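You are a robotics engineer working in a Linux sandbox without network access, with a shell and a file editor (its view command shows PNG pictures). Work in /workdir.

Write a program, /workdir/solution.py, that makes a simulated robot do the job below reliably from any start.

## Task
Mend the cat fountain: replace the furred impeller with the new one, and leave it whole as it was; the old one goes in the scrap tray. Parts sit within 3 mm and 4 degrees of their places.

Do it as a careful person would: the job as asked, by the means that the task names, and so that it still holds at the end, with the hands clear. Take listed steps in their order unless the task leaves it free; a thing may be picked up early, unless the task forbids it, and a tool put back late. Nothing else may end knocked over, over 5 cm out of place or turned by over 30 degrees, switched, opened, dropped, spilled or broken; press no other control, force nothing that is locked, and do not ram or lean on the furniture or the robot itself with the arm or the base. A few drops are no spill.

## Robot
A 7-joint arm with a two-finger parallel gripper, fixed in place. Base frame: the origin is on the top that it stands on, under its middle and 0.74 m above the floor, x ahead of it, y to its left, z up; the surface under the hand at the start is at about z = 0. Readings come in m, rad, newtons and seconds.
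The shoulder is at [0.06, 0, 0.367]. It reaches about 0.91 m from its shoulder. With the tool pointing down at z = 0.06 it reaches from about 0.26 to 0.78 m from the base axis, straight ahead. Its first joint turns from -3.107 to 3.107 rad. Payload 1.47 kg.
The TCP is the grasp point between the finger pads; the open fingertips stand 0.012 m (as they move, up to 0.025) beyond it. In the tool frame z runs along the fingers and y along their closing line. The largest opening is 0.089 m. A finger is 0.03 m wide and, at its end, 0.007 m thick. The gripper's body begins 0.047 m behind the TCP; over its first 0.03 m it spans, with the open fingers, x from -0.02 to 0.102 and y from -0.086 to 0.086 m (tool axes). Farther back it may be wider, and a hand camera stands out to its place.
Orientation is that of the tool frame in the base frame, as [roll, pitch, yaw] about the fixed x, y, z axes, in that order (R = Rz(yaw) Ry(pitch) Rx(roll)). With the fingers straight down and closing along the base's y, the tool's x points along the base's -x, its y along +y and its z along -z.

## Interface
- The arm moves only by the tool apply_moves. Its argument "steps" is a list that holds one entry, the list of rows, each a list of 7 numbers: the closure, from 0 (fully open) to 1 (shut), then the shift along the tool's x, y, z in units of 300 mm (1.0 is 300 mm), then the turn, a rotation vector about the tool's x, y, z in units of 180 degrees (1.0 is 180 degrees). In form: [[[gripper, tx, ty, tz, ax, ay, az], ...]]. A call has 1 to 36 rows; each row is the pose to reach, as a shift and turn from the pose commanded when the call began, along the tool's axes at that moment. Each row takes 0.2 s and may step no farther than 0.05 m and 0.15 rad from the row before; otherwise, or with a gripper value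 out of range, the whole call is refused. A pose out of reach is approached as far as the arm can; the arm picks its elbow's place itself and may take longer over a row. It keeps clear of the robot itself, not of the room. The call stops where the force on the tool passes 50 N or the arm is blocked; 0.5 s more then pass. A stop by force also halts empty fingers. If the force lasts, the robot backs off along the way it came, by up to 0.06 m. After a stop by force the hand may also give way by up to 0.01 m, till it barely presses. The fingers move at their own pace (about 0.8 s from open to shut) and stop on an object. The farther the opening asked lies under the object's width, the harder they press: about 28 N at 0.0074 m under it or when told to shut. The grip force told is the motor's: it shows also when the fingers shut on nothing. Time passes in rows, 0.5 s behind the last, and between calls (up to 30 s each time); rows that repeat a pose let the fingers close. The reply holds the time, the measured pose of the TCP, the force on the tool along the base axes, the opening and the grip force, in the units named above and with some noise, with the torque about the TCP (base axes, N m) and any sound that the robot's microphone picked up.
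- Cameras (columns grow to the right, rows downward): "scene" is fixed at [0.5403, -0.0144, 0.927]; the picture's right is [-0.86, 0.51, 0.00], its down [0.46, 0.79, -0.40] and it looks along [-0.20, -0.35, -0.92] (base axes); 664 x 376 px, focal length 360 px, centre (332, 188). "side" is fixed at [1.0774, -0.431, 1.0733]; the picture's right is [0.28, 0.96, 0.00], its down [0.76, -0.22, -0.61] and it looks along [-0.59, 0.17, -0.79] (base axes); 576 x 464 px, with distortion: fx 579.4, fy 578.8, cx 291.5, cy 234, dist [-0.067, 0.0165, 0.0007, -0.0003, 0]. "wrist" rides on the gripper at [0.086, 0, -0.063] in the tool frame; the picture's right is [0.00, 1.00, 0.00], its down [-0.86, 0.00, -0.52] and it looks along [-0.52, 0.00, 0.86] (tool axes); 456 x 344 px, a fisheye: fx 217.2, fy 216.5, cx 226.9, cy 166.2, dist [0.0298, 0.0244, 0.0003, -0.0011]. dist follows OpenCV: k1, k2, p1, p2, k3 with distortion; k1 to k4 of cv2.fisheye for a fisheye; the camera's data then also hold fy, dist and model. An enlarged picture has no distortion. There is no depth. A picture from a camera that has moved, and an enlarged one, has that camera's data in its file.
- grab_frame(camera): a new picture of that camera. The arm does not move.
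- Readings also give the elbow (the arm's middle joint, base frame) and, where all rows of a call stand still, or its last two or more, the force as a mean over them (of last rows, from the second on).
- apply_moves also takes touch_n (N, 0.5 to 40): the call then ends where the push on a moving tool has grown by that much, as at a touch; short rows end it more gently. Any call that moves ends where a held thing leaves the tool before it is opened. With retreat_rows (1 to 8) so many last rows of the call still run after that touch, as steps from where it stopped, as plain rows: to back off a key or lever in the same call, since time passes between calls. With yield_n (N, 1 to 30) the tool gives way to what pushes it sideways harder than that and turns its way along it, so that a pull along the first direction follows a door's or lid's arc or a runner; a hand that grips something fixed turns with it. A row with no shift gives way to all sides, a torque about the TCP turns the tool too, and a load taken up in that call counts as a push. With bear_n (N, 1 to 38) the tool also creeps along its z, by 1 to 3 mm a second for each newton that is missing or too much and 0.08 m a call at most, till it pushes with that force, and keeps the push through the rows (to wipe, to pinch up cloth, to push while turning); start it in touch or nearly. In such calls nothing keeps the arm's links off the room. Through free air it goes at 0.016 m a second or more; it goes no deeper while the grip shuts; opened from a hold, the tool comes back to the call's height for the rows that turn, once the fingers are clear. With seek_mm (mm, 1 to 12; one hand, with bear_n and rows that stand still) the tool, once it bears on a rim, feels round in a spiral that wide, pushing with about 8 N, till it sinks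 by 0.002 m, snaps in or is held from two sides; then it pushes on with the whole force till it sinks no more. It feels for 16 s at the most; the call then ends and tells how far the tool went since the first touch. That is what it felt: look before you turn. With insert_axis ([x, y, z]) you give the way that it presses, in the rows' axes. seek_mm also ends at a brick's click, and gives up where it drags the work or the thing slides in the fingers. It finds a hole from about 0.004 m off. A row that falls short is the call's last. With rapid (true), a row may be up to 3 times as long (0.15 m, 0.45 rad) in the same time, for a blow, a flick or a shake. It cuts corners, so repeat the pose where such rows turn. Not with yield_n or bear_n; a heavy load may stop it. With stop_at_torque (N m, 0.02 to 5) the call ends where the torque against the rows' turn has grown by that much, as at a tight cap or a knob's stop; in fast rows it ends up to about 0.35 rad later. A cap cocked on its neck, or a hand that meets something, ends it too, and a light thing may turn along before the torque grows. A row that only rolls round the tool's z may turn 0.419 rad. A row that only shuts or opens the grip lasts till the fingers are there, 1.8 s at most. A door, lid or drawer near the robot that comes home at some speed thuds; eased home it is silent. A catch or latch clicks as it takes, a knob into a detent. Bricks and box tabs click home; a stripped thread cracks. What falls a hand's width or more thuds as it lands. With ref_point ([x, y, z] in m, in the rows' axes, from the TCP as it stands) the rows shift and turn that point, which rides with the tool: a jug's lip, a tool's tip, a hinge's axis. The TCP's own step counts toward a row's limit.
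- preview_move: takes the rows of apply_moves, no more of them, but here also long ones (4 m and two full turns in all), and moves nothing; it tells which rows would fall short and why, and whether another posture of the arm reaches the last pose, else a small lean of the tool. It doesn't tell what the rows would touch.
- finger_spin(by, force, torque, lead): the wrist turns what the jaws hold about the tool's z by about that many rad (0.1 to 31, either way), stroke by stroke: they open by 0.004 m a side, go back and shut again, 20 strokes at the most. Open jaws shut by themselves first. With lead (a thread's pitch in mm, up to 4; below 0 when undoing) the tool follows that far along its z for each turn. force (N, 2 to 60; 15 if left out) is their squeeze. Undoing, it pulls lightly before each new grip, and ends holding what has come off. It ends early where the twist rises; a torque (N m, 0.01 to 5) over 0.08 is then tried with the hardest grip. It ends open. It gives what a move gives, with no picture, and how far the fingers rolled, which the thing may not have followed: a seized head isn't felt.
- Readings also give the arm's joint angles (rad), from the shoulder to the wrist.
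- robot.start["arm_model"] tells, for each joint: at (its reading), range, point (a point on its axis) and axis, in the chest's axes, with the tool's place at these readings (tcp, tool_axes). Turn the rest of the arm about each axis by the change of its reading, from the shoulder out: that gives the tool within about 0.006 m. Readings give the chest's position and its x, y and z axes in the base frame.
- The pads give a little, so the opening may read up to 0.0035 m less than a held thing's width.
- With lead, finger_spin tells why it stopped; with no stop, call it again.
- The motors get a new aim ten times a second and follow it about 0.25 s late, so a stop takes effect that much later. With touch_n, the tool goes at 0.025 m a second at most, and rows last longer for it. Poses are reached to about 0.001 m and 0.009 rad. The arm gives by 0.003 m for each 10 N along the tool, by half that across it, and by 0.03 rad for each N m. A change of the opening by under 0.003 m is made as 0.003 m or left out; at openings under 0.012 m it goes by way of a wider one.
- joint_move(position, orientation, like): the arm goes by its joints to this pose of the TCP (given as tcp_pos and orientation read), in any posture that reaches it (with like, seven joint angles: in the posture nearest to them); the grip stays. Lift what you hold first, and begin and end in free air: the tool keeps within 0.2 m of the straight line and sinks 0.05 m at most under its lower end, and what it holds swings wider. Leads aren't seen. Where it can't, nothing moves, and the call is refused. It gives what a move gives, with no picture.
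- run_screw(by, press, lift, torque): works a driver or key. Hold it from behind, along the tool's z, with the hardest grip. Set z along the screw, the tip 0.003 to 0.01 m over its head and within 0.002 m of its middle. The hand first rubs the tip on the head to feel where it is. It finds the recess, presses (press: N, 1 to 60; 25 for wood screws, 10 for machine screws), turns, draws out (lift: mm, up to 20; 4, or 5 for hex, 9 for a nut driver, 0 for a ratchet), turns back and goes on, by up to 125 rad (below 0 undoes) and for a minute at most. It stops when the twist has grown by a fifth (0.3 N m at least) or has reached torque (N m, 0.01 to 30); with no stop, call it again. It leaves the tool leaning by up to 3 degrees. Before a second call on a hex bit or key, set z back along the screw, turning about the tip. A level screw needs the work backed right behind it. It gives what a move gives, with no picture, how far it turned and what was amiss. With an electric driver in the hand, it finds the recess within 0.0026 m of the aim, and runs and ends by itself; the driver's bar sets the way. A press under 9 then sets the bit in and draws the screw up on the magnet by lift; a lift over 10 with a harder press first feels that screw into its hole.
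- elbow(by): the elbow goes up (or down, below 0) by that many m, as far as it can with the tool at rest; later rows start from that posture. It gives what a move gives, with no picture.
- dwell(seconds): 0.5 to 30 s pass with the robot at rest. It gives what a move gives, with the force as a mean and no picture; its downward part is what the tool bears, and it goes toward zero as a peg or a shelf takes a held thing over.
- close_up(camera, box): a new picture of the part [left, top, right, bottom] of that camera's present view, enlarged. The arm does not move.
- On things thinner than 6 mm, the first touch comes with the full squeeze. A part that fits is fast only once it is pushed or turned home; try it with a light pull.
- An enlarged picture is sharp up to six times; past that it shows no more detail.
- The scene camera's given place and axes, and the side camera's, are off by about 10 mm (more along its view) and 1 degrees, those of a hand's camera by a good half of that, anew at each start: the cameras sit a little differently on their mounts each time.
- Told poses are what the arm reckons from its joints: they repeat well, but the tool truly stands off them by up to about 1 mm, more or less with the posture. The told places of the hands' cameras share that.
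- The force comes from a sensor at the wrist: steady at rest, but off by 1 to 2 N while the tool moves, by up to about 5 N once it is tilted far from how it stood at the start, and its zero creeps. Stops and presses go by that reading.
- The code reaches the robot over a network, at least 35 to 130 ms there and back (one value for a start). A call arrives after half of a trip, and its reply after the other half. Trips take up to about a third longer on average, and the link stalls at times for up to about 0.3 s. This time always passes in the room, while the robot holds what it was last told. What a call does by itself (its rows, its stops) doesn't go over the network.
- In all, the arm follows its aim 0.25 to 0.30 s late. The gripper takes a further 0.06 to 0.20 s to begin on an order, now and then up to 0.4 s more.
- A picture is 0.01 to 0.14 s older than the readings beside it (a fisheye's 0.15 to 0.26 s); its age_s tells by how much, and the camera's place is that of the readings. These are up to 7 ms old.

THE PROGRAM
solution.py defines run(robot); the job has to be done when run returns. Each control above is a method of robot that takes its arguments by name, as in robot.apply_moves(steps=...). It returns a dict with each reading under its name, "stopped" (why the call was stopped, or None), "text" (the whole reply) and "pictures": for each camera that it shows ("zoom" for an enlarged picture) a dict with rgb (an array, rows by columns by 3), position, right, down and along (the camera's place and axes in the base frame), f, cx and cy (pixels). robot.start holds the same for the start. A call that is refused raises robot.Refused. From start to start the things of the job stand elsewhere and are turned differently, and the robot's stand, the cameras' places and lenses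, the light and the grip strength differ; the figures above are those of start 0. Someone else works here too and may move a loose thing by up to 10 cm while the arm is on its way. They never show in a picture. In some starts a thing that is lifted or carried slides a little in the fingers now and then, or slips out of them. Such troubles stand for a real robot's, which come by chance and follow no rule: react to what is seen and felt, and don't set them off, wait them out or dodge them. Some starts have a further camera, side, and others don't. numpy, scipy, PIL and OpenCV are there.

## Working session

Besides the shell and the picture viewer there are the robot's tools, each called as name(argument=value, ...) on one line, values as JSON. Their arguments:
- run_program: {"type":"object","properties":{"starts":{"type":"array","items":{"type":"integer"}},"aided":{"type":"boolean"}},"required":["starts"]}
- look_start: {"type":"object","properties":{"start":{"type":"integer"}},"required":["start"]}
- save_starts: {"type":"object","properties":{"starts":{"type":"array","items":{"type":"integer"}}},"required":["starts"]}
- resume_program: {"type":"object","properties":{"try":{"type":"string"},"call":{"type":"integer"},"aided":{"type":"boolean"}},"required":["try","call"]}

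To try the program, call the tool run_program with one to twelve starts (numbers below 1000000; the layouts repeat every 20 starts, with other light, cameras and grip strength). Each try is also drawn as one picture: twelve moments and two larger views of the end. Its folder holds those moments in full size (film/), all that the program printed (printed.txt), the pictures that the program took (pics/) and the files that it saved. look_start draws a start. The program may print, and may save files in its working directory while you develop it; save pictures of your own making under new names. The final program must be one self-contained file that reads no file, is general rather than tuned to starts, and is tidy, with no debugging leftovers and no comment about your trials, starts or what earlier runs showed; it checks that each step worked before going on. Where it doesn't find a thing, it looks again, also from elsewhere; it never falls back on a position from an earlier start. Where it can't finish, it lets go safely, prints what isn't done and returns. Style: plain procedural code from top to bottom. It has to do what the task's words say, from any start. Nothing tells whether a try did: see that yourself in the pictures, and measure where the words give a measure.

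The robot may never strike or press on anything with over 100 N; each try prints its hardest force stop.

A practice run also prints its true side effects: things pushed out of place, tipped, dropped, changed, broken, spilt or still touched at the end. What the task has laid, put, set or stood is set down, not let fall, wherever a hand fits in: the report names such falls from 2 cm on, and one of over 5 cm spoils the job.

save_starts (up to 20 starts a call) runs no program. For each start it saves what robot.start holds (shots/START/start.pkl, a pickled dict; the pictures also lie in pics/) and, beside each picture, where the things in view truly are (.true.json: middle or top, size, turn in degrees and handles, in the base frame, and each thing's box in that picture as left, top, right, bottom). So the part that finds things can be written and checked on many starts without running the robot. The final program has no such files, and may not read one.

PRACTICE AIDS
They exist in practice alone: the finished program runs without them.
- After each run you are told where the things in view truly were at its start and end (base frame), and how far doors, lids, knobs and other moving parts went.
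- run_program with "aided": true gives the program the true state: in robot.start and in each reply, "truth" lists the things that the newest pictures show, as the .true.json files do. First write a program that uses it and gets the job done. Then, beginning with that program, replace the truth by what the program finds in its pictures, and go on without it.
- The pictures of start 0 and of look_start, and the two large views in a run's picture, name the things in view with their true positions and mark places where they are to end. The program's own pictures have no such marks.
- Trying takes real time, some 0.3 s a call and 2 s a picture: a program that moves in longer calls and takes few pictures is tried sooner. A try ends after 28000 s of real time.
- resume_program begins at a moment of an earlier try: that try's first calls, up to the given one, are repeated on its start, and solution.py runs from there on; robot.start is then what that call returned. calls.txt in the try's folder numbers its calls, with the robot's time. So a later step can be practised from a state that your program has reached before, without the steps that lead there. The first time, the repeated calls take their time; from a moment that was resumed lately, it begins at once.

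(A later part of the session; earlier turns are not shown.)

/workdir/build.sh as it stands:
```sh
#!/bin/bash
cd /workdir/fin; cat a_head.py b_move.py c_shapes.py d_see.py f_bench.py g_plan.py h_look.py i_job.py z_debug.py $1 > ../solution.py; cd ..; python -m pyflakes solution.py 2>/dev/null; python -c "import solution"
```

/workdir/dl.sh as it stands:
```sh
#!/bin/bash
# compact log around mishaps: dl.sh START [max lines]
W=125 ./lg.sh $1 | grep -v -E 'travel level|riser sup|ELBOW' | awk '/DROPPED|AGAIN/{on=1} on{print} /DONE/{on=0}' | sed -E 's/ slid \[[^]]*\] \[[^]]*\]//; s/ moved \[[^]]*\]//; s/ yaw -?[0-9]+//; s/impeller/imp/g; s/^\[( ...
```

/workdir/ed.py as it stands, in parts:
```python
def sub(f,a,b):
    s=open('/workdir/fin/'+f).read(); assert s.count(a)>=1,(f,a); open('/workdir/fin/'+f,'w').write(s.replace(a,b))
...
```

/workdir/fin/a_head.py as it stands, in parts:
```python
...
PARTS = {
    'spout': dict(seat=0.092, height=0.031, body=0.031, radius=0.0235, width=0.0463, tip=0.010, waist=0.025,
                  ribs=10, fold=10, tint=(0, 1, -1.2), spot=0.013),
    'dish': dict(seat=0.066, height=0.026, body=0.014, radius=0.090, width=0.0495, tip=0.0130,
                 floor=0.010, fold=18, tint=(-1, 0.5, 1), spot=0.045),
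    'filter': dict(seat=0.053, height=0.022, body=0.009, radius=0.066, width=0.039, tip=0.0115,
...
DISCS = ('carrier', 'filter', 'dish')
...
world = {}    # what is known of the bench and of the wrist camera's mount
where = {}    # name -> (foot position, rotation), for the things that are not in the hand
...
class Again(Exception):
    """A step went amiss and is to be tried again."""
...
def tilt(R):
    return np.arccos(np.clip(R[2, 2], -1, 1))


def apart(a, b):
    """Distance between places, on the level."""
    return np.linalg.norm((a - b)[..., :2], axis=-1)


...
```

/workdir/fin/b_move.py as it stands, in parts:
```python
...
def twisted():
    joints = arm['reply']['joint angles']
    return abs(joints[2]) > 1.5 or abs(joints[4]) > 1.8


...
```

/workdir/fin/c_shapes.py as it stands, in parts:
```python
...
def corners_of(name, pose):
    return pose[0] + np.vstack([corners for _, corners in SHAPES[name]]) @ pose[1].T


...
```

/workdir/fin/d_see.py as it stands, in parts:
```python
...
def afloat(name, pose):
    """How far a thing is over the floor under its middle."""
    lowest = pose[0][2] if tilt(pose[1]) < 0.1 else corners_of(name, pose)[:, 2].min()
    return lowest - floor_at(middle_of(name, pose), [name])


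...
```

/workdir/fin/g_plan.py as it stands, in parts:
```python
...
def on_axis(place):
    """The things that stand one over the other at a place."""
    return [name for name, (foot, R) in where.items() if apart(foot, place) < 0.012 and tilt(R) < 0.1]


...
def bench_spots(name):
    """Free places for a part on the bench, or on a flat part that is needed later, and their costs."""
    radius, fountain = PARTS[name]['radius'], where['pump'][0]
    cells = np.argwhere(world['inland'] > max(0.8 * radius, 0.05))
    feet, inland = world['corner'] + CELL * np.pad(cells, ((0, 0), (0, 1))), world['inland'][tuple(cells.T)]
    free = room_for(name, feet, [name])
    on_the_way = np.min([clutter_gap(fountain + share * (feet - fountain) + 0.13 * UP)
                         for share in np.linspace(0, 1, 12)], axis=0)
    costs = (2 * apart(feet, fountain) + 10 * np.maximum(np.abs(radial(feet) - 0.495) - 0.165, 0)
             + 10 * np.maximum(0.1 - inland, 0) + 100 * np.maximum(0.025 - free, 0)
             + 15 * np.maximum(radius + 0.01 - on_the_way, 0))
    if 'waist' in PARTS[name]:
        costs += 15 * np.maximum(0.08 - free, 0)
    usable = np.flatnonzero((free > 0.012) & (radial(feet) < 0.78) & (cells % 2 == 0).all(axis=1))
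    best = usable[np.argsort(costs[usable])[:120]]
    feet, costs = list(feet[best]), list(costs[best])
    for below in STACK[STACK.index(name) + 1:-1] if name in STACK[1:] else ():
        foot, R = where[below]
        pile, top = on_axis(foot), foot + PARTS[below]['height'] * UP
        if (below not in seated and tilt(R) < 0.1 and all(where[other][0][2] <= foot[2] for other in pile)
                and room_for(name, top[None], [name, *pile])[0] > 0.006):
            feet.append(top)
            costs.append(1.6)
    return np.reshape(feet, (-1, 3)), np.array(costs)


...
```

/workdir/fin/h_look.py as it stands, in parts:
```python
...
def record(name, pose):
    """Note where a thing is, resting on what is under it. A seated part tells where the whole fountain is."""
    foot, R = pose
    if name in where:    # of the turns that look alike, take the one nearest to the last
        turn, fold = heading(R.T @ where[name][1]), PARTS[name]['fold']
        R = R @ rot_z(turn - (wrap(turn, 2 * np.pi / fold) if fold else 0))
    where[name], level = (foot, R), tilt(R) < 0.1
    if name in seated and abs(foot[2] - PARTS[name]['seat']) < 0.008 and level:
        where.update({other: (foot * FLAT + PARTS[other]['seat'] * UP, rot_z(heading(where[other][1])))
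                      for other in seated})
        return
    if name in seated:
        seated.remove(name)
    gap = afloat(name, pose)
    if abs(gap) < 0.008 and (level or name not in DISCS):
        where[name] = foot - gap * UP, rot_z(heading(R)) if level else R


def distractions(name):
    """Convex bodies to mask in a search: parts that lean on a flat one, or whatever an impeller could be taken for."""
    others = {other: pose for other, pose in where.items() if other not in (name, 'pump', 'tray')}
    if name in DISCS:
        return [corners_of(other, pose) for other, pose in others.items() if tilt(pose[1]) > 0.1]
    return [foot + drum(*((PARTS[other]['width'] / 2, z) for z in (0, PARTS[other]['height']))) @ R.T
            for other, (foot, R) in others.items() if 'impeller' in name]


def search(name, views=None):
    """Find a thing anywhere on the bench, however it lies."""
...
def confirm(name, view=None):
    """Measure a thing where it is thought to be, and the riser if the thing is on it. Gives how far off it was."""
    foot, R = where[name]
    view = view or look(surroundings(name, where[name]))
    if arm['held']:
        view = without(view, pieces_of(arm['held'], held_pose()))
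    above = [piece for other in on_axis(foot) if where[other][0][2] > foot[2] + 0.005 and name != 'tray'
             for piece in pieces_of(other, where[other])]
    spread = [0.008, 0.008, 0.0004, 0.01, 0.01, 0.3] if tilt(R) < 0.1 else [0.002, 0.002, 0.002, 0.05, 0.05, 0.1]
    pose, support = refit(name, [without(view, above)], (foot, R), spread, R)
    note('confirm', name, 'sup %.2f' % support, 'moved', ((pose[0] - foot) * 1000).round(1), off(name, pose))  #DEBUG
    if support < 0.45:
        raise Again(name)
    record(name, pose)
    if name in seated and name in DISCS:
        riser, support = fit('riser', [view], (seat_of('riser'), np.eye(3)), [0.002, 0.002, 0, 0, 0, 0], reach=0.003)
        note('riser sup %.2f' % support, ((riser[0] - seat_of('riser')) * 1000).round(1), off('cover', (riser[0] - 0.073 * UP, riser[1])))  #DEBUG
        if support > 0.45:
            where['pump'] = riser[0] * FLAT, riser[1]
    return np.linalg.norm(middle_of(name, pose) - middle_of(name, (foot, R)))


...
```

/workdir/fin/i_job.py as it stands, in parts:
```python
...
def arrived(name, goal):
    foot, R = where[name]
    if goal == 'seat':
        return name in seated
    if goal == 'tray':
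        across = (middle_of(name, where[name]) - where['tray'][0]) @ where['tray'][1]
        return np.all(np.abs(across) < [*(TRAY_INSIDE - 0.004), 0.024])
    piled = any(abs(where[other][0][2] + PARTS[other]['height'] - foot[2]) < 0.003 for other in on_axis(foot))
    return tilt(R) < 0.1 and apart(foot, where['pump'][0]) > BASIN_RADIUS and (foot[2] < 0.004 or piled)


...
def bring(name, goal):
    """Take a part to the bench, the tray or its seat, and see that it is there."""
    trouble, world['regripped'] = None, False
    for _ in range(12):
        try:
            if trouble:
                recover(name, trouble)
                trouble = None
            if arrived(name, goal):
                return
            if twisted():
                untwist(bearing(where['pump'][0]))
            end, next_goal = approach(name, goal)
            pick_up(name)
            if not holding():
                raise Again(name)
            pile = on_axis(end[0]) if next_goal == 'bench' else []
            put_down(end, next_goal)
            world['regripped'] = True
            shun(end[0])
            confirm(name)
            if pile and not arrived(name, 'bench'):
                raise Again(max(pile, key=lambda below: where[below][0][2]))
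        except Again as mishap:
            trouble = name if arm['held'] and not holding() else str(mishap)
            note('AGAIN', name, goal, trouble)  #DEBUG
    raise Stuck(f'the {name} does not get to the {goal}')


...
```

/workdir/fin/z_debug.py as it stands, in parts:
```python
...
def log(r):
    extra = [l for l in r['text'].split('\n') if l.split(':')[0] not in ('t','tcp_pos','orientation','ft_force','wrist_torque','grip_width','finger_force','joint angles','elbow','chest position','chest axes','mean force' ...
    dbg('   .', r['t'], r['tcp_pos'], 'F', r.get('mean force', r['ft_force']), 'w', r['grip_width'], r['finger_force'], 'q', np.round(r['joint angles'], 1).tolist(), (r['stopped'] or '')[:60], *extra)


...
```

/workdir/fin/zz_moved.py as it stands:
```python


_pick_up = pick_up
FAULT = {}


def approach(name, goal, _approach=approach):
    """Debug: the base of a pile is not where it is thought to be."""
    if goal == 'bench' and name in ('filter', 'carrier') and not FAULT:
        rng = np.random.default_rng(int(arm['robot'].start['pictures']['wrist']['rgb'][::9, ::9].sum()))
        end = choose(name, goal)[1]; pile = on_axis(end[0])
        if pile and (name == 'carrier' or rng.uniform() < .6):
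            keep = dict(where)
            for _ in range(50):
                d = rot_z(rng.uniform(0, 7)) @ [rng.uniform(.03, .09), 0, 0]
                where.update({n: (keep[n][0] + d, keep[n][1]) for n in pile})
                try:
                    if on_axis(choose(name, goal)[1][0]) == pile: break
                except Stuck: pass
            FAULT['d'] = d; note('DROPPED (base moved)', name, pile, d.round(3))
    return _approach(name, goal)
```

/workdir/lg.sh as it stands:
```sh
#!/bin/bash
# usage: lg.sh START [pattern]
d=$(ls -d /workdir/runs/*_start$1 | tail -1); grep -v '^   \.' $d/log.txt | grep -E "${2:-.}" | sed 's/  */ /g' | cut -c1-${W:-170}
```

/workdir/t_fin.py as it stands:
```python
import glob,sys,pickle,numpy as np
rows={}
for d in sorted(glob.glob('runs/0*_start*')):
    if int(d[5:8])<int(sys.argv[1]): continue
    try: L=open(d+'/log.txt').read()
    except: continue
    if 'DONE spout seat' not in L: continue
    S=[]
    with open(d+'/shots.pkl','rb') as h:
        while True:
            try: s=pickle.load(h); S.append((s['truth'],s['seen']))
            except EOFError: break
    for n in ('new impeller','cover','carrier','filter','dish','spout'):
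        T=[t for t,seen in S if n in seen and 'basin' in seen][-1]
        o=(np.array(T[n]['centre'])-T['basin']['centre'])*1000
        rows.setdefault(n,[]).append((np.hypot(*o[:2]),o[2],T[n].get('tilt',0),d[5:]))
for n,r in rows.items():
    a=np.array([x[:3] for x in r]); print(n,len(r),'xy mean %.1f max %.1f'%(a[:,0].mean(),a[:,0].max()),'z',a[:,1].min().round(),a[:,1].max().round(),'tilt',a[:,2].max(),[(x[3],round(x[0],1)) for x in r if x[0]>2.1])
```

```bash
cd /workdir && cp -r fin fin_bak4 && python - <<'E'
from ed import *
sub('a_head.py', '''def apart(a, b):''', '''def upright(name, R):
    """Whether a thing stands flat: the wider it is, the less it may lean."""
    return tilt(R) < min(0.1, 0.004 / PARTS[name]['radius'])


def apart(a, b):''')
sub('d_see.py', "pose[0][2] if tilt(pose[1]) < 0.1 else corners_of", "pose[0][2] if upright(name, pose[1]) else corners_of")
sub('g_plan.py', "if apart(foot, place) < 0.012 and tilt(R) < 0.1]", "if apart(foot, place) < 0.012 and upright(name, R)]")
sub('g_plan.py', "if (below not in seated and tilt(R) < 0.1 and all(", "if (below not in seated and upright(below, R) and all(")
sub('h_look.py', "where[name], level = (foot, R), tilt(R) < 0.1", "where[name], level = (foot, R), upright(name, R)")
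sub('h_look.py', '''        return [corners_of(other, pose) for other, pose in others.items() if tilt(pose[1]) > 0.1]''',
'''        return [corners_of(other, pose) for other, pose in others.items()
                if not upright(other, pose[1]) and other not in DISCS[DISCS.index(name):]]''')
sub('h_look.py', "0.01, 0.01, 0.3] if tilt(R) < 0.1 else", "0.01, 0.01, 0.3] if upright(name, R) else")
sub('i_job.py', "    return tilt(R) < 0.1 and apart(foot, where['pump'][0])", "    return upright(name, R) and apart(foot, where['pump'][0])")
sub('i_job.py', "trouble, world['regripped'] = None, False", "trouble, suspects, world['regripped'] = None, [], False")
sub('i_job.py', '''                return
            if twisted():''', '''                return
            while suspects:    # it did not come to rest on these, so they may have been moved
                with suppress(Stuck):
                    search(suspects.pop())
            if twisted():''')
sub('i_job.py', '''            world['regripped'] = True
''', '''            suspects, world['regripped'] = sorted(pile, key=lambda below: where[below][0][2]), True
''')
sub('i_job.py', '''            if pile and not arrived(name, 'bench'):
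                raise Again(max(pile, key=lambda below: where[below][0][2]))
''', '')
E
./build.sh zz_moved.py; grep -n "tilt(R) [<>] 0.1\|tilt(pose\[1\]) [<>] 0.1" fin/*.py; ls runs | tail -5
```

```text
fin/f_bench.py:163:        elif name in DISCS and name not in ignore and tilt(R) < 0.1:
fin/g_plan.py:168:    feet, turns = feet + (resting(name, R) if tilt(R) > 0.1 else 0), rot_z(np.arange(24) * np.pi / 12) @ R
fin/g_plan.py:169:    ignore = [name, *(other for foot in feet if foot[2] > 0.02 and tilt(R) < 0.1 for other in on_axis(foot))]
fin/g_plan.py:192:    spins = np.arange(60) * np.pi / 30 + (np.arctan2(R[2, 1], R[2, 0]) if tilt(R) > 0.1 else 0)
023_start229
024_start230
024_start232
024_start236
024_start238
```

run_program(starts=[230,232,236,238], aided=true)

```text
start 230: the program ran to its end; ended at 805 s after 414 calls; force stops 0; side effects: none; picture: runs/025_start230/film.png
truly, at the start (base frame, m): fountain basin middle [0.588, -0.251, 0.036], turned 114.0 degrees; new impeller middle [0.691, -0.357, 0.014], turned -129.0 degrees; drinking dish middle [0.588, -0.251, 0.079], turned 114.0 degrees; flower spout middle [0.588, -0.251, 0.108], turned 114.0 degrees; scrap tray inside top [0.297, -0.113, 0.004], turned -45.0 degrees; cat fountain leaflet middle [0.439, -0.454, 0.133], turned 132.0 degrees; scrap tray middle [0.297, -0.113, 0.011], turned 135.0 degrees; cedar ring middle [0.127, -0.226, 0.008], turned -136.0 degrees; jade cutting middle [0.481, -0.043, 0.094], turned -27.0 degrees
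truly, at the end (base frame, m): fountain basin middle [0.587, -0.253, 0.036], turned 114.0 degrees; new impeller middle [0.587, -0.253, 0.028], turned -68.0 degrees; drinking dish middle [0.586, -0.253, 0.079], turned 114.0 degrees; flower spout middle [0.587, -0.253, 0.108], turned 113.0 degrees; furred impeller middle [0.294, -0.116, 0.018], turned 166.0 degrees; scrap tray inside top [0.295, -0.116, 0.004], turned -43.0 degrees; cat fountain leaflet middle [0.439, -0.454, 0.133], turned 132.0 degrees; jade cutting middle [0.481, -0.043, 0.094], turned -27.0 degrees
t 805 {'AGAIN': 1, 'search': 10}

start 232: the program ran to its end; ended at 621 s after 403 calls; force stops 0; side effects: none; picture: runs/025_start232/film.png
truly, at the start (base frame, m): fountain basin middle [0.325, -0.539, 0.036], turned 166.0 degrees; new impeller middle [0.49, -0.592, 0.014], turned -176.0 degrees; drinking dish middle [0.325, -0.539, 0.079], turned 166.0 degrees; flower spout middle [0.325, -0.539, 0.108], turned 166.0 degrees; scrap tray inside top [0.085, -0.325, 0.004], turned -45.0 degrees; jade cutting middle [0.269, -0.255, 0.094], turned -27.0 degrees; scrap tray middle [0.085, -0.325, 0.011], turned 135.0 degrees; cedar ring middle [-0.085, -0.438, 0.008], turned -136.0 degrees
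truly, at the end (base frame, m): fountain basin middle [0.326, -0.54, 0.036], turned 166.0 degrees; new impeller middle [0.327, -0.54, 0.028], turned -75.0 degrees; drinking dish middle [0.326, -0.54, 0.079], turned 166.0 degrees; flower spout middle [0.327, -0.54, 0.108], turned 167.0 degrees; furred impeller middle [0.085, -0.324, 0.018], turned 105.0 degrees; scrap tray inside top [0.085, -0.325, 0.004], turned -45.0 degrees; jade cutting middle [0.269, -0.255, 0.094], turned -27.0 degrees
t 621 {'AGAIN': 3, 'PUSH': 3, 'search': 5}

start 236: the program ran to its end; ended at 559 s after 351 calls; force stops 0; side effects: none; picture: runs/025_start236/film.png
truly, at the start (base frame, m): fountain basin middle [0.417, -0.438, 0.036], turned 136.0 degrees; new impeller middle [0.436, -0.596, 0.014], turned 157.0 degrees; drinking dish middle [0.417, -0.438, 0.079], turned 136.0 degrees; flower spout middle [0.417, -0.438, 0.108], turned 136.0 degrees; scrap tray inside top [0.085, -0.325, 0.004], turned -45.0 degrees; jade cutting middle [0.269, -0.255, 0.094], turned -27.0 degrees; scrap tray middle [0.085, -0.325, 0.011], turned 135.0 degrees; cedar ring middle [-0.085, -0.438, 0.008], turned -136.0 degrees; cat fountain leaflet middle [0.228, -0.72, 0.133], turned 115.0 degrees
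truly, at the end (base frame, m): fountain basin middle [0.416, -0.44, 0.036], turned 136.0 degrees; new impeller middle [0.416, -0.44, 0.028], turned -164.0 degrees; drinking dish middle [0.416, -0.441, 0.079], turned 137.0 degrees; flower spout middle [0.416, -0.44, 0.108], turned 137.0 degrees; furred impeller middle [0.084, -0.326, 0.018], turned -135.0 degrees; scrap tray inside top [0.085, -0.325, 0.004], turned -45.0 degrees; jade cutting middle [0.269, -0.255, 0.094], turned -27.0 degrees
t 559 {'AGAIN': 1, 'PUSH': 1, 'search': 4}

start 238: the program ran to its end; ended at 597 s after 377 calls; force stops 0; side effects: none; picture: runs/025_start238/film.png
truly, at the start (base frame, m): fountain basin middle [0.424, -0.294, 0.036], turned 136.0 degrees; new impeller middle [0.243, -0.257, 0.014], turned -158.0 degrees; drinking dish middle [0.424, -0.294, 0.079], turned 136.0 degrees; flower spout middle [0.424, -0.294, 0.108], turned 136.0 degrees; scrap tray inside top [0.085, -0.184, 0.004], turned -45.0 degrees; cat fountain leaflet middle [0.236, -0.495, 0.133], turned 126.0 degrees; jade cutting middle [0.269, -0.113, 0.094], turned -27.0 degrees
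truly, at the end (base frame, m): fountain basin middle [0.424, -0.294, 0.036], turned 136.0 degrees; new impeller middle [0.424, -0.294, 0.028], turned -102.0 degrees; drinking dish middle [0.423, -0.295, 0.079], turned 136.0 degrees; flower spout middle [0.423, -0.295, 0.108], turned 135.0 degrees; furred impeller middle [0.096, -0.191, 0.018], turned 59.0 degrees; scrap tray inside top [0.085, -0.184, 0.004], turned -45.0 degrees; cat fountain leaflet middle [0.236, -0.495, 0.133], turned 126.0 degrees; jade cutting middle [0.269, -0.113, 0.094], turned -27.0 degrees
t 597 {'AGAIN': 2, 'PUSH': 2, 'SEEK': 1, 'search': 8}
```

```bash
cd /workdir && ./build.sh
```

```text
(no output)
```

run_program(starts=[125,126,127,128,129,130,131,132,133,134,135,136], aided=true)

```text
start 125: the program ran to its end; ended at 460 s after 324 calls; force stops 0; side effects: none; picture: runs/026_start125/film.png
truly, at the start (base frame, m): fountain basin middle [0.175, -0.526, 0.036], turned 40.0 degrees; new impeller middle [0.258, -0.734, 0.014], turned 120.0 degrees; drinking dish middle [0.175, -0.526, 0.079], turned 40.0 degrees; flower spout middle [0.175, -0.526, 0.108], turned 40.0 degrees; scrap tray inside top [0.08, -0.19, 0.004], turned -90.0 degrees; cat fountain leaflet middle [-0.185, -0.498, 0.133], turned 101.0 degrees; cedar ring middle [-0.12, -0.15, 0.008], turned 179.0 degrees; scrap tray middle [0.08, -0.19, 0.011], turned 90.0 degrees; jade cutting middle [0.26, -0.27, 0.094], turned -73.0 degrees
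truly, at the end (base frame, m): fountain basin middle [0.175, -0.526, 0.036], turned 41.0 degrees; new impeller middle [0.175, -0.526, 0.028], turned 43.0 degrees; drinking dish middle [0.175, -0.526, 0.079], turned 40.0 degrees; flower spout middle [0.175, -0.527, 0.108], turned 39.0 degrees; furred impeller middle [0.08, -0.188, 0.018], turned 30.0 degrees; scrap tray inside top [0.08, -0.19, 0.004], turned -90.0 degrees; jade cutting middle [0.26, -0.27, 0.094], turned -73.0 degrees
t 460 {'PUSH': 2, 'search': 2}

start 126: the program ran to its end; ended at 485 s after 333 calls; force stops 0; side effects: none; picture: runs/026_start126/film.png
truly, at the start (base frame, m): fountain basin middle [0.443, -0.317, 0.036], turned 147.0 degrees; new impeller middle [0.613, -0.142, 0.014], turned 110.0 degrees; drinking dish middle [0.443, -0.317, 0.079], turned 147.0 degrees; flower spout middle [0.443, -0.317, 0.108], turned 147.0 degrees; scrap tray inside top [0.191, -0.078, 0.004], turned -45.0 degrees; cat fountain leaflet middle [0.267, -0.481, 0.133], turned 133.0 degrees; jade cutting middle [0.375, -0.007, 0.094], turned -27.0 degrees; scrap tray middle [0.191, -0.078, 0.011], turned 135.0 degrees; cedar ring middle [0.021, -0.191, 0.008], turned -136.0 degrees
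truly, at the end (base frame, m): fountain basin middle [0.446, -0.306, 0.036], turned 148.0 degrees; new impeller middle [0.446, -0.306, 0.028], turned 89.0 degrees; drinking dish middle [0.446, -0.305, 0.079], turned 147.0 degrees; flower spout middle [0.447, -0.306, 0.108], turned 148.0 degrees; furred impeller middle [0.197, -0.085, 0.018], turned 135.0 degrees; scrap tray inside top [0.191, -0.078, 0.004], turned -45.0 degrees; cat fountain leaflet middle [0.267, -0.481, 0.133], turned 133.0 degrees
t 485 {'PUSH': 2, 'SEEK': 1, 'search': 2}

start 127: the program ran to its end; ended at 502 s after 336 calls; force stops 0; side effects: none; picture: runs/026_start127/film.png
truly, at the start (base frame, m): fountain basin middle [0.363, 0.381, 0.036], turned -146.0 degrees; new impeller middle [0.414, 0.701, 0.014], turned -163.0 degrees; drinking dish middle [0.363, 0.381, 0.079], turned -146.0 degrees; flower spout middle [0.363, 0.381, 0.108], turned -146.0 degrees; scrap tray inside top [0.184, 0.156, 0.004], turned 45.0 degrees; cat fountain leaflet middle [0.541, 0.111, 0.133], turned -133.0 degrees; cedar ring middle [0.297, -0.014, 0.008], turned -46.0 degrees; scrap tray middle [0.184, 0.156, 0.011], turned -135.0 degrees
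truly, at the end (base frame, m): fountain basin middle [0.363, 0.381, 0.036], turned -146.0 degrees; new impeller middle [0.363, 0.381, 0.028], turned -87.0 degrees; drinking dish middle [0.363, 0.381, 0.079], turned -146.0 degrees; flower spout middle [0.363, 0.381, 0.108], turned -144.0 degrees; furred impeller middle [0.199, 0.171, 0.018], turned -136.0 degrees; scrap tray inside top [0.184, 0.156, 0.004], turned 45.0 degrees; jade cutting middle [0.114, 0.339, 0.094], turned 62.0 degrees
t 502 {'PUSH': 1, 'search': 2}

start 128: the program ran to its end; ended at 518 s after 342 calls; force stops 0; side effects: none; picture: runs/026_start128/film.png
truly, at the start (base frame, m): fountain basin middle [0.121, -0.569, 0.036], turned 70.0 degrees; new impeller middle [0.333, -0.626, 0.014], turned -17.0 degrees; drinking dish middle [0.121, -0.569, 0.079], turned 70.0 degrees; flower spout middle [0.121, -0.569, 0.108], turned 70.0 degrees; scrap tray inside top [0.08, -0.19, 0.004], turned -90.0 degrees; cat fountain leaflet middle [-0.141, -0.5, 0.133], turned 80.0 degrees; cedar ring middle [-0.12, -0.15, 0.008], turned 179.0 degrees
truly, at the end (base frame, m): fountain basin middle [0.12, -0.568, 0.036], turned 70.0 degrees; new impeller middle [0.121, -0.568, 0.028], turned -113.0 degrees; drinking dish middle [0.12, -0.569, 0.079], turned 70.0 degrees; flower spout middle [0.12, -0.568, 0.108], turned 71.0 degrees; furred impeller middle [0.079, -0.2, 0.018], turned 89.0 degrees; scrap tray inside top [0.08, -0.19, 0.004], turned -90.0 degrees; cat fountain leaflet middle [-0.141, -0.5, 0.133], turned 80.0 degrees
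t 518 {'AGAIN': 1, 'PUSH': 4, 'SEEK': 1, 'left the tool': 1, 'search': 3}

start 129: the program ran to its end; ended at 527 s after 336 calls; force stops 0; side effects: none; picture: runs/026_start129/film.png
truly, at the start (base frame, m): fountain basin middle [0.363, -0.611, 0.036], turned 154.0 degrees; new impeller middle [0.377, -0.339, 0.014], turned -35.0 degrees; drinking dish middle [0.363, -0.611, 0.079], turned 154.0 degrees; flower spout middle [0.363, -0.611, 0.108], turned 154.0 degrees; scrap tray inside top [0.085, -0.325, 0.004], turned -45.0 degrees; cat fountain leaflet middle [0.113, -0.711, 0.133], turned 140.0 degrees; jade cutting middle [0.269, -0.255, 0.094], turned -27.0 degrees; scrap tray middle [0.085, -0.325, 0.011], turned 135.0 degrees; cedar ring middle [-0.085, -0.438, 0.008], turned -136.0 degrees
truly, at the end (base frame, m): fountain basin middle [0.361, -0.613, 0.036], turned 154.0 degrees; new impeller middle [0.361, -0.613, 0.028], turned -146.0 degrees; drinking dish middle [0.361, -0.613, 0.079], turned 154.0 degrees; flower spout middle [0.361, -0.613, 0.108], turned 154.0 degrees; furred impeller middle [0.086, -0.324, 0.018], turned 164.0 degrees; scrap tray inside top [0.085, -0.325, 0.004], turned -45.0 degrees; jade cutting middle [0.269, -0.255, 0.094], turned -27.0 degrees; cat fountain leaflet middle [0.113, -0.711, 0.133], turned 140.0 degrees
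t 527 {'AGAIN': 1, 'search': 4}

start 130: the program ran to its end; ended at 571 s after 317 calls; force stops 0; side effects: none; picture: runs/026_start130/film.png
truly, at the start (base frame, m): fountain basin middle [0.588, -0.251, 0.036], turned 114.0 degrees; new impeller middle [0.691, -0.357, 0.014], turned -129.0 degrees; drinking dish middle [0.588, -0.251, 0.079], turned 114.0 degrees; flower spout middle [0.588, -0.251, 0.108], turned 114.0 degrees; scrap tray inside top [0.297, -0.113, 0.004], turned -45.0 degrees; cat fountain leaflet middle [0.439, -0.454, 0.133], turned 132.0 degrees; scrap tray middle [0.297, -0.113, 0.011], turned 135.0 degrees; jade cutting middle [0.481, -0.043, 0.094], turned -27.0 degrees; cedar ring middle [0.127, -0.226, 0.008], turned -136.0 degrees
truly, at the end (base frame, m): fountain basin middle [0.589, -0.251, 0.036], turned 114.0 degrees; new impeller middle [0.589, -0.251, 0.028], turned -65.0 degrees; drinking dish middle [0.588, -0.251, 0.079], turned 114.0 degrees; flower spout middle [0.589, -0.251, 0.108], turned 114.0 degrees; furred impeller middle [0.296, -0.114, 0.018], turned 168.0 degrees; scrap tray inside top [0.297, -0.113, 0.004], turned -45.0 degrees; cat fountain leaflet middle [0.439, -0.454, 0.133], turned 132.0 degrees; jade cutting middle [0.481, -0.043, 0.094], turned -27.0 degrees
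t 571 {'PUSH': 2, 'SEEK': 1, 'search': 2}

start 131: the program ran to its end; ended at 479 s after 326 calls; force stops 0; side effects: none; picture: runs/026_start131/film.png
truly, at the start (base frame, m): fountain basin middle [0.408, -0.346, 0.036], turned 120.0 degrees; new impeller middle [0.651, -0.251, 0.014], turned -162.0 degrees; drinking dish middle [0.408, -0.346, 0.079], turned 120.0 degrees; flower spout middle [0.408, -0.346, 0.108], turned 120.0 degrees; scrap tray inside top [0.191, -0.148, 0.004], turned -45.0 degrees; jade cutting middle [0.375, -0.078, 0.094], turned -27.0 degrees
truly, at the end (base frame, m): fountain basin middle [0.408, -0.346, 0.036], turned 120.0 degrees; new impeller middle [0.408, -0.346, 0.028], turned 120.0 degrees; drinking dish middle [0.408, -0.346, 0.079], turned 119.0 degrees; flower spout middle [0.408, -0.347, 0.108], turned 120.0 degrees; furred impeller middle [0.192, -0.149, 0.018], turned 135.0 degrees; scrap tray inside top [0.191, -0.148, 0.004], turned -45.0 degrees; cat fountain leaflet middle [0.168, -0.481, 0.133], turned 131.0 degrees; jade cutting middle [0.375, -0.078, 0.094], turned -27.0 degrees
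t 479 {'PUSH': 1, 'search': 2}

start 132: the program ran to its end; ended at 483 s after 325 calls; force stops 0; side effects: none; picture: runs/026_start132/film.png
truly, at the start (base frame, m): fountain basin middle [0.325, -0.539, 0.036], turned 166.0 degrees; new impeller middle [0.49, -0.592, 0.014], turned -176.0 degrees; drinking dish middle [0.325, -0.539, 0.079], turned 166.0 degrees; flower spout middle [0.325, -0.539, 0.108], turned 166.0 degrees; scrap tray inside top [0.085, -0.325, 0.004], turned -45.0 degrees; jade cutting middle [0.269, -0.255, 0.094], turned -27.0 degrees; scrap tray middle [0.085, -0.325, 0.011], turned 135.0 degrees
truly, at the end (base frame, m): fountain basin middle [0.324, -0.54, 0.036], turned 166.0 degrees; new impeller middle [0.324, -0.54, 0.028], turned -75.0 degrees; drinking dish middle [0.324, -0.54, 0.079], turned 165.0 degrees; flower spout middle [0.324, -0.54, 0.108], turned 166.0 degrees; furred impeller middle [0.086, -0.324, 0.018], turned 105.0 degrees; scrap tray inside top [0.085, -0.325, 0.004], turned -45.0 degrees; jade cutting middle [0.269, -0.255, 0.094], turned -27.0 degrees
t 483 {'PUSH': 1, 'SEEK': 1, 'search': 2}

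start 133: the program ran to its end; ended at 491 s after 321 calls; force stops 0; side effects: none; picture: runs/026_start133/film.png
truly, at the start (base frame, m): fountain basin middle [0.582, -0.282, 0.036], turned -171.0 degrees; new impeller middle [0.545, -0.465, 0.014], turned -35.0 degrees; drinking dish middle [0.582, -0.282, 0.079], turned -171.0 degrees; flower spout middle [0.582, -0.282, 0.108], turned -171.0 degrees; scrap tray inside top [0.262, -0.148, 0.004], turned -45.0 degrees; cat fountain leaflet middle [0.275, -0.525, 0.133], turned 135.0 degrees; scrap tray middle [0.262, -0.148, 0.011], turned 135.0 degrees; cedar ring middle [0.092, -0.262, 0.008], turned -136.0 degrees
truly, at the end (base frame, m): fountain basin middle [0.582, -0.283, 0.036], turned -171.0 degrees; new impeller middle [0.582, -0.284, 0.028], turned 69.0 degrees; drinking dish middle [0.582, -0.284, 0.079], turned -171.0 degrees; flower spout middle [0.582, -0.284, 0.108], turned -173.0 degrees; furred impeller middle [0.261, -0.149, 0.018], turned -75.0 degrees; scrap tray inside top [0.262, -0.148, 0.004], turned -45.0 degrees; jade cutting middle [0.445, -0.078, 0.094], turned -27.0 degrees
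t 491 {'search': 2}

start 134: the program ran to its end; ended at 558 s after 328 calls; force stops 0; side effects: none; picture: runs/026_start134/film.png
truly, at the start (base frame, m): fountain basin middle [0.343, 0.352, 0.036], turned 111.0 degrees; new impeller middle [0.156, 0.472, 0.014], turned -159.0 degrees; drinking dish middle [0.343, 0.352, 0.079], turned 111.0 degrees; flower spout middle [0.343, 0.352, 0.108], turned 111.0 degrees; scrap tray inside top [0.18, 0.66, 0.004], turned -90.0 degrees; cat fountain leaflet middle [-0.003, 0.442, 0.133], turned 93.0 degrees; jade cutting middle [0.36, 0.58, 0.094], turned -72.0 degrees; scrap tray middle [0.18, 0.66, 0.011], turned 90.0 degrees
truly, at the end (base frame, m): fountain basin middle [0.344, 0.35, 0.036], turned 111.0 degrees; new impeller middle [0.344, 0.35, 0.028], turned 108.0 degrees; drinking dish middle [0.345, 0.35, 0.079], turned 111.0 degrees; flower spout middle [0.344, 0.351, 0.108], turned 112.0 degrees; furred impeller middle [0.18, 0.66, 0.018], turned 60.0 degrees; scrap tray inside top [0.18, 0.66, 0.004], turned -90.0 degrees; jade cutting middle [0.36, 0.58, 0.094], turned -72.0 degrees
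t 558 {'PUSH': 2, 'search': 2}

start 135: the program ran to its end; ended at 536 s after 346 calls; force stops 0; side effects: none; picture: runs/026_start135/film.png
truly, at the start (base frame, m): fountain basin middle [0.527, -0.262, 0.036], turned 122.0 degrees; new impeller middle [0.362, -0.289, 0.014], turned 109.0 degrees; drinking dish middle [0.527, -0.262, 0.079], turned 122.0 degrees; flower spout middle [0.527, -0.262, 0.108], turned 122.0 degrees; scrap tray inside top [0.191, -0.148, 0.004], turned -45.0 degrees; jade cutting middle [0.375, -0.078, 0.094], turned -27.0 degrees; cat fountain leaflet middle [0.323, -0.509, 0.133], turned 121.0 degrees; scrap tray middle [0.191, -0.148, 0.011], turned 135.0 degrees
truly, at the end (base frame, m): fountain basin middle [0.525, -0.261, 0.036], turned 122.0 degrees; new impeller middle [0.525, -0.26, 0.028], turned -119.0 degrees; drinking dish middle [0.525, -0.261, 0.079], turned 122.0 degrees; flower spout middle [0.525, -0.261, 0.108], turned 122.0 degrees; furred impeller middle [0.19, -0.147, 0.018], turned 134.0 degrees; scrap tray inside top [0.191, -0.148, 0.004], turned -45.0 degrees; jade cutting middle [0.375, -0.078, 0.094], turned -27.0 degrees
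t 536 {'AGAIN': 1, 'PUSH': 2, 'SEEK': 1, 'search': 3}

start 136: the program ran to its end; ended at 521 s after 322 calls; force stops 0; side effects: none; picture: runs/026_start136/film.png
truly, at the start (base frame, m): fountain basin middle [0.417, -0.438, 0.036], turned 136.0 degrees; new impeller middle [0.436, -0.596, 0.014], turned 157.0 degrees; drinking dish middle [0.417, -0.438, 0.079], turned 136.0 degrees; flower spout middle [0.417, -0.438, 0.108], turned 136.0 degrees; scrap tray inside top [0.085, -0.325, 0.004], turned -45.0 degrees; jade cutting middle [0.269, -0.255, 0.094], turned -27.0 degrees; scrap tray middle [0.085, -0.325, 0.011], turned 135.0 degrees
truly, at the end (base frame, m): fountain basin middle [0.417, -0.437, 0.036], turned 136.0 degrees; drinking dish middle [0.418, -0.438, 0.079], turned 137.0 degrees; flower spout middle [0.417, -0.438, 0.108], turned 136.0 degrees; furred impeller middle [0.086, -0.324, 0.018], turned 104.0 degrees; scrap tray inside top [0.085, -0.325, 0.004], turned -45.0 degrees; jade cutting middle [0.269, -0.255, 0.094], turned -27.0 degrees
t 521 {'PUSH': 4, 'SEEK': 4, 'search': 2}
```

```bash
cd /workdir && python t_fin.py 26; for s in 128 129 135; do echo == $s; ./dl.sh $s 14; done; echo; ./lg.sh 136 'PUSH|SEEK|SET|riser|CALIB|in hand'
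```

```text
new impeller 12 xy mean 0.3 max 1.0 z -8.0 -8.0 tilt 0.0 []
cover 12 xy mean 0.0 max 0.0 z 28.0 28.0 tilt 0.0 []
carrier 12 xy mean 1.0 max 1.4 z 29.0 29.0 tilt 0.0 []
filter 12 xy mean 0.9 max 2.0 z 28.0 28.0 tilt 0.0 []
dish 12 xy mean 0.5 max 1.4 z 43.0 43.0 tilt 0.0 []
spout 12 xy mean 0.5 max 1.0 z 72.0 72.0 tilt 0.0 []
== 128
[412 #54] AGAIN filter seat filter
[423 #58] search filter [ 0.3 -0.512 0.03 ] best 0.97 ERR [-0.0 0.1 -0.2] tilt 0/0
[423 #58] plan filter seat cost 1.25 lean 0.20 [ 0.121 -0.569 0.053] tilt 0.0
[430 #59] confirm filter sup 0.97 ERR [-0.5 0.8 -0.1] tilt 0/0
[434 #60] confirm filter sup 0.92 ERR [-0.0 0.2 -0.1] tilt 0/0
[440 #61] in hand filter sup 0.94 ERR [0.5 1.6 -1.0] tilt 0/0
[447 #61] SET filter seat -0.0007
[450 #62] confirm filter sup 0.93 ERR [0.4 0.6 -0.0] tilt 0/0
[450 #62] DONE filter seat ERR [0.3 0.7 0.0] tilt 0/0
== 129
[304 #40] AGAIN new imp seat new imp
[317 #44] search new imp [ 0.195 -0.231 0.014] best 0.64 ERR [-205.2 180.5 2.3] tilt 136/0
[326 #46] search new imp [ 0.39 -0.396 0.014] best 0.87 ERR [-1.6 -1.3 0.2] tilt 0/0
[326 #46] plan new imp seat cost 3.92 lean 0.20 [ 0.36 -0.612 0.014] tilt 0.0
[333 #47] confirm new imp sup 0.89 ERR [-0.7 -1.9 -0.5] tilt 0/0
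[338 #48] confirm new imp sup 0.93 ERR [-0.8 -1.7 -0.5] tilt 0/0
[347 #49] in hand new imp sup 0.94 ERR [-1.7 -0.6 -1.6] tilt 1/0
[347 #49] confirm pump sup 0.73 ERR [-1.4 -1.5 -0.0] tilt 0/0
[356 #49] SET new imp seat -0.0010
[360 #50] confirm new imp sup 0.92 ERR [-2.1 -0.8 -0.5] tilt 0/0
[360 #50] DONE new imp seat ERR [-2.0 -0.9 -0.5] tilt 0/0
== 135
[287 #41] AGAIN new imp seat new imp
[303 #45] search new imp [ 0.418 -0.24 0.038] best 0.77 ERR [0.9 -0.9 1.6] tilt 1/0
[303 #45] plan new imp seat cost 3.90 lean 0.00 [ 0.528 -0.263 0.014] tilt 0.0
[320 #46] confirm new imp sup 0.86 ERR [1.4 -0.3 -0.5] tilt 0/0
[328 #47] confirm new imp sup 0.88 ERR [1.4 -0.2 -0.5] tilt 0/0
[338 #48] in hand new imp sup 0.91 ERR [-0.1 0.6 -1.5] tilt 1/0
[338 #48] confirm pump sup 0.81 ERR [0.5 -0.6 0.0] tilt 0/0
[343 #48] PUSH from 0.0107
[345 #48] SEEK from 0.0102
[372 #48] SET new imp seat -0.0014
[376 #49] confirm new imp sup 0.85 ERR [1.1 -0.0 -0.5] tilt 0/0
[376 #49] DONE new imp seat ERR [1.1 -0.1 -0.5] tilt 0/0

[44.9 #10] CALIB [ 0.1 6.7 -0.6 1.5 -11.9 2.3] sup 0.84 ERR [1.3 0.8 0.1] yaw 1 tilt 0/0
[100.9 #18] in hand spout sup 0.96 slid [-0.2 -0.7 -0.5] [-0.2 -0.5 -0.1] ERR [1.3 0.8 0.5] yaw -0 tilt 0/0
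[106.5 #18] SET spout bench 0.0008
[116.0 #20] riser sup 1.00 [0.4 0.3 0. ] ERR [1.6 1.2 -0.5] yaw 0 tilt 0/0
[120.0 #21] riser sup 0.96 [0.4 0.1 0. ] ERR [1.7 1.1 -0.5] yaw 0 tilt 0/0
[136.1 #22] in hand dish sup 0.99 slid [-0.4 -0.8 -0.1] [-0. -0.4 0.1] ERR [0.7 0.8 0.5] yaw 0 tilt 0/0
[140.4 #22] SET dish bench 0.0004
[149.8 #24] riser sup 0.71 [0. 0.2 0. ] ERR [1.2 0.6 -0.5] yaw 0 tilt 0/0
[154.4 #25] riser sup 0.76 [-0.1 -0. 0. ] ERR [1.1 0.7 -0.5] yaw 0 tilt 0/0
[168.7 #26] in hand filter sup 0.79 slid [-0.4 -1.3 -0.1] [ 0.3 -0.1 -0.1] ERR [1.3 1.1 0.0] yaw -0 tilt 0/0
[173.5 #26] SET filter bench 0.0002
[187.9 #28] riser sup 0.70 [0.2 0.2 0. ] ERR [1.5 0.6 -0.5] yaw 0 tilt 0/0
[193.0 #29] riser sup 0.61 [1.3 0.9 0. ] ERR [2.4 1.5 -0.5] yaw 0 tilt 0/0
[205.9 #30] in hand carrier sup 0.97 slid [-0.4 -1.1 -0.2] [-0. 0.1 -0.1] ERR [1.4 1.5 -0.2] yaw 0 tilt 0/0
[210.5 #30] SET carrier bench 0.0002
[241.7 #34] in hand cover sup 0.90 slid [-0.1 -0.4 -0.2] [ 0.1 -1. -0. ] ERR [1.4 0.2 0.2] yaw 0 tilt 1/0
[245.7 #34] SET cover bench 0.0003
[287.1 #39] in hand old impeller sup 0.90 slid [-0.2 -0.2 -0.5] [-0. -0.2 0.7] ERR [1.4 0.7 0.8] yaw -0 tilt 0/0
[294.6 #39] SET old impeller tray 0.0005
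[324.0 #43] in hand new impeller sup 0.78 slid [-0. -0.5 1.3] [0.1 4.5 0.7] ERR [0.2 1.5 -0.6] yaw -1 tilt 4/0
[329.1 #43] PUSH from 0.0112
[330.6 #43] SEEK from 0.0112
[334.7 #43] SET new impeller seat 0.0002
[353.4 #47] in hand cover sup 0.72 slid [ 0.1 -0.9 0.5] [ 0.3 -0.8 0. ] ERR [1.2 0.7 -0.1] yaw 0 tilt 1/1
[359.6 #47] SET cover seat 0.0009
[393.6 #51] in hand carrier sup 0.99 slid [0.5 0. 0.4] [-0. -0.1 -0.1] ERR [0.5 0.3 -0.8] yaw -0 tilt 0/0
[400.2 #51] SET carrier seat -0.0004
[403.9 #52] riser sup 0.65 [3.1 2.1 0. ] ERR [4.8 1.2 -0.5] yaw 0 tilt 0/0
[432.2 #55] in hand filter sup 0.88 slid [0.6 0.1 0.8] [ 0.2 -0. -0.2] ERR [1.0 0.6 -1.0] yaw -0 tilt 0/0
[436.4 #55] PUSH from 0.0248
[438.2 #55] SEEK from 0.0240
[443.3 #55] SET filter seat -0.0001
[446.7 #56] riser sup 0.29 [1.9 2.1 0. ] ERR [5.2 2.1 -0.5] yaw 0 tilt 0/0
[471.7 #59] in hand dish sup 0.99 slid [-0.1 -0.4 0.3] [-0.1 -0.4 -0. ] ERR [1.4 0.6 0.3] yaw -0 tilt 0/0
[475.5 #59] PUSH from 0.0172
[477.2 #59] SEEK from 0.0168
[482.0 #59] SET dish seat 0.0004
[485.4 #60] riser sup 0.92 [0.1 0.3 0. ] ERR [2.0 -0.0 -0.5] yaw 0 tilt 0/0
[504.8 #63] in hand spout sup 0.90 slid [ 0.1 -0.9 1.2] [-0. 0. 0.5] ERR [1.1 1.5 -1.3] yaw 0 tilt 0/0
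[504.8 #63] riser sup 0.90 [ 0. -0.2 0. ] ERR [2.6 -0.8 -0.5] yaw 0 tilt 0/0
[507.7 #63] PUSH from 0.0132
[509.4 #63] SEEK from 0.0127
[514.0 #63] SET spout seat -0.0002
```

View /workdir/runs/026_start136/film.png

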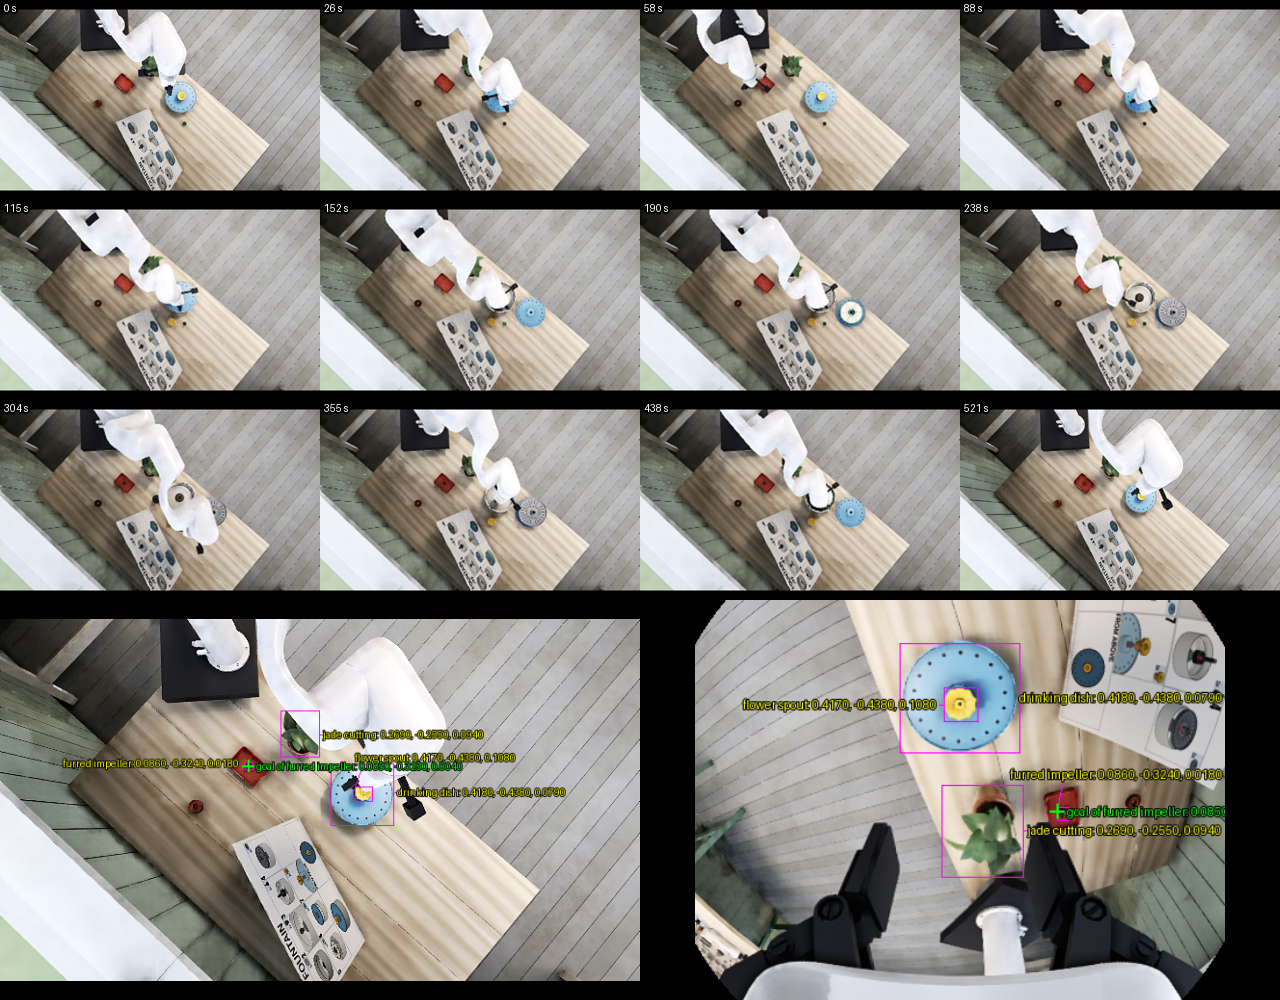

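```bash
cd /workdir && cat sh.py | head -30; python sh.py 129 400 41 42 43:"new impeller" 44:"new impeller" 45 46; python - <<'E'
import glob,re,numpy as np
rows=[]
for d in sorted(glob.glob('runs/0*_start*')):
    if int(d[5:8])<15: continue
    try: L=open(d+'/log.txt').read().split('\n')
    except: continue
    prev=None
    for l in L:
        if ' confirm ' in l: prev=l
        m=re.search(r'riser sup (\S+) \[([^\]]*)\] ERR\?? \[([^\]]*)\]',l)
        if m:
            n=re.search(r'confirm (\w+)',prev).group(1)
            sh=np.array(m.group(2).split(),float)[:2]; er=np.array(m.group(3).split(),float)[:2]
            rows.append((n,float(m.group(1)),np.hypot(*sh),np.hypot(*er),np.hypot(*(er-sh))))
for n in ('carrier','filter','dish'):
    a=np.array([r[1:] for r in rows if r[0]==n]); a=a[(a[:,3]<8)&(a[:,0]>.45)]
    print(n,len(a))
    for lo,hi in ((0,.5),(.5,1),(1,1.5),(1.5,2),(2,2.5),(2.5,9)):
        b=a[(a[:,1]>=lo)&(a[:,1]<hi)]
        if len(b): print('  shift',lo,hi,len(b),'sup %.2f err riser %.2f disc %.2f'%(b[:,0].mean(),b[:,2].mean(),b[:,3].mean()))
E
```

```text
# usage: sh.py START size idx[:name] ...
import sys,glob
from vis import *
d=sorted(glob.glob(f'/workdir/runs/*_start{sys.argv[1]}'))[-1]; S=load(d+'/shots.pkl'); ims=[]; size=int(sys.argv[2])
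for a in sys.argv[3:]:
    k,*n=a.split(':'); s=S[int(k)]; world['mount']=s['mount']
    if n:
        nx=S[min(int(k)+1,len(S)-1)]; where.clear(); where.update(s['where']); ims.append(overlay(V(s),n[0],nx['where'].get(n[0]) or s['where'][n[0]],size=size))
    else: ims.append(bgr(s))
mont(ims,'v1.png',max(1400//size,1) if all(i.shape[0]==i.shape[1] for i in ims) else max(1050//size,1),size,sys.argv[3:])
carrier 190
  shift 0 0.5 78 sup 0.70 err riser 1.16 disc 1.21
  shift 0.5 1 58 sup 0.69 err riser 1.38 disc 1.48
  shift 1 1.5 36 sup 0.68 err riser 1.36 disc 1.65
  shift 1.5 2 13 sup 0.61 err riser 1.94 disc 1.33
  shift 2 2.5 3 sup 0.62 err riser 2.06 disc 1.66
  shift 2.5 9 2 sup 0.69 err riser 4.37 disc 1.28
filter 192
  shift 0 0.5 110 sup 0.73 err riser 1.26 disc 1.25
  shift 0.5 1 46 sup 0.71 err riser 1.36 disc 1.33
  shift 1 1.5 25 sup 0.68 err riser 1.42 disc 1.30
  shift 1.5 2 8 sup 0.71 err riser 1.60 disc 1.41
  shift 2 2.5 2 sup 0.72 err riser 3.14 disc 2.96
  shift 2.5 9 1 sup 0.70 err riser 4.66 disc 0.67
dish 246
  shift 0 0.5 142 sup 0.94 err riser 1.25 disc 1.25
  shift 0.5 1 94 sup 0.92 err riser 1.30 disc 1.27
  shift 1 1.5 9 sup 0.88 err riser 0.88 disc 1.20
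  shift 2 2.5 1 sup 0.86 err riser 4.12 disc 2.20
```

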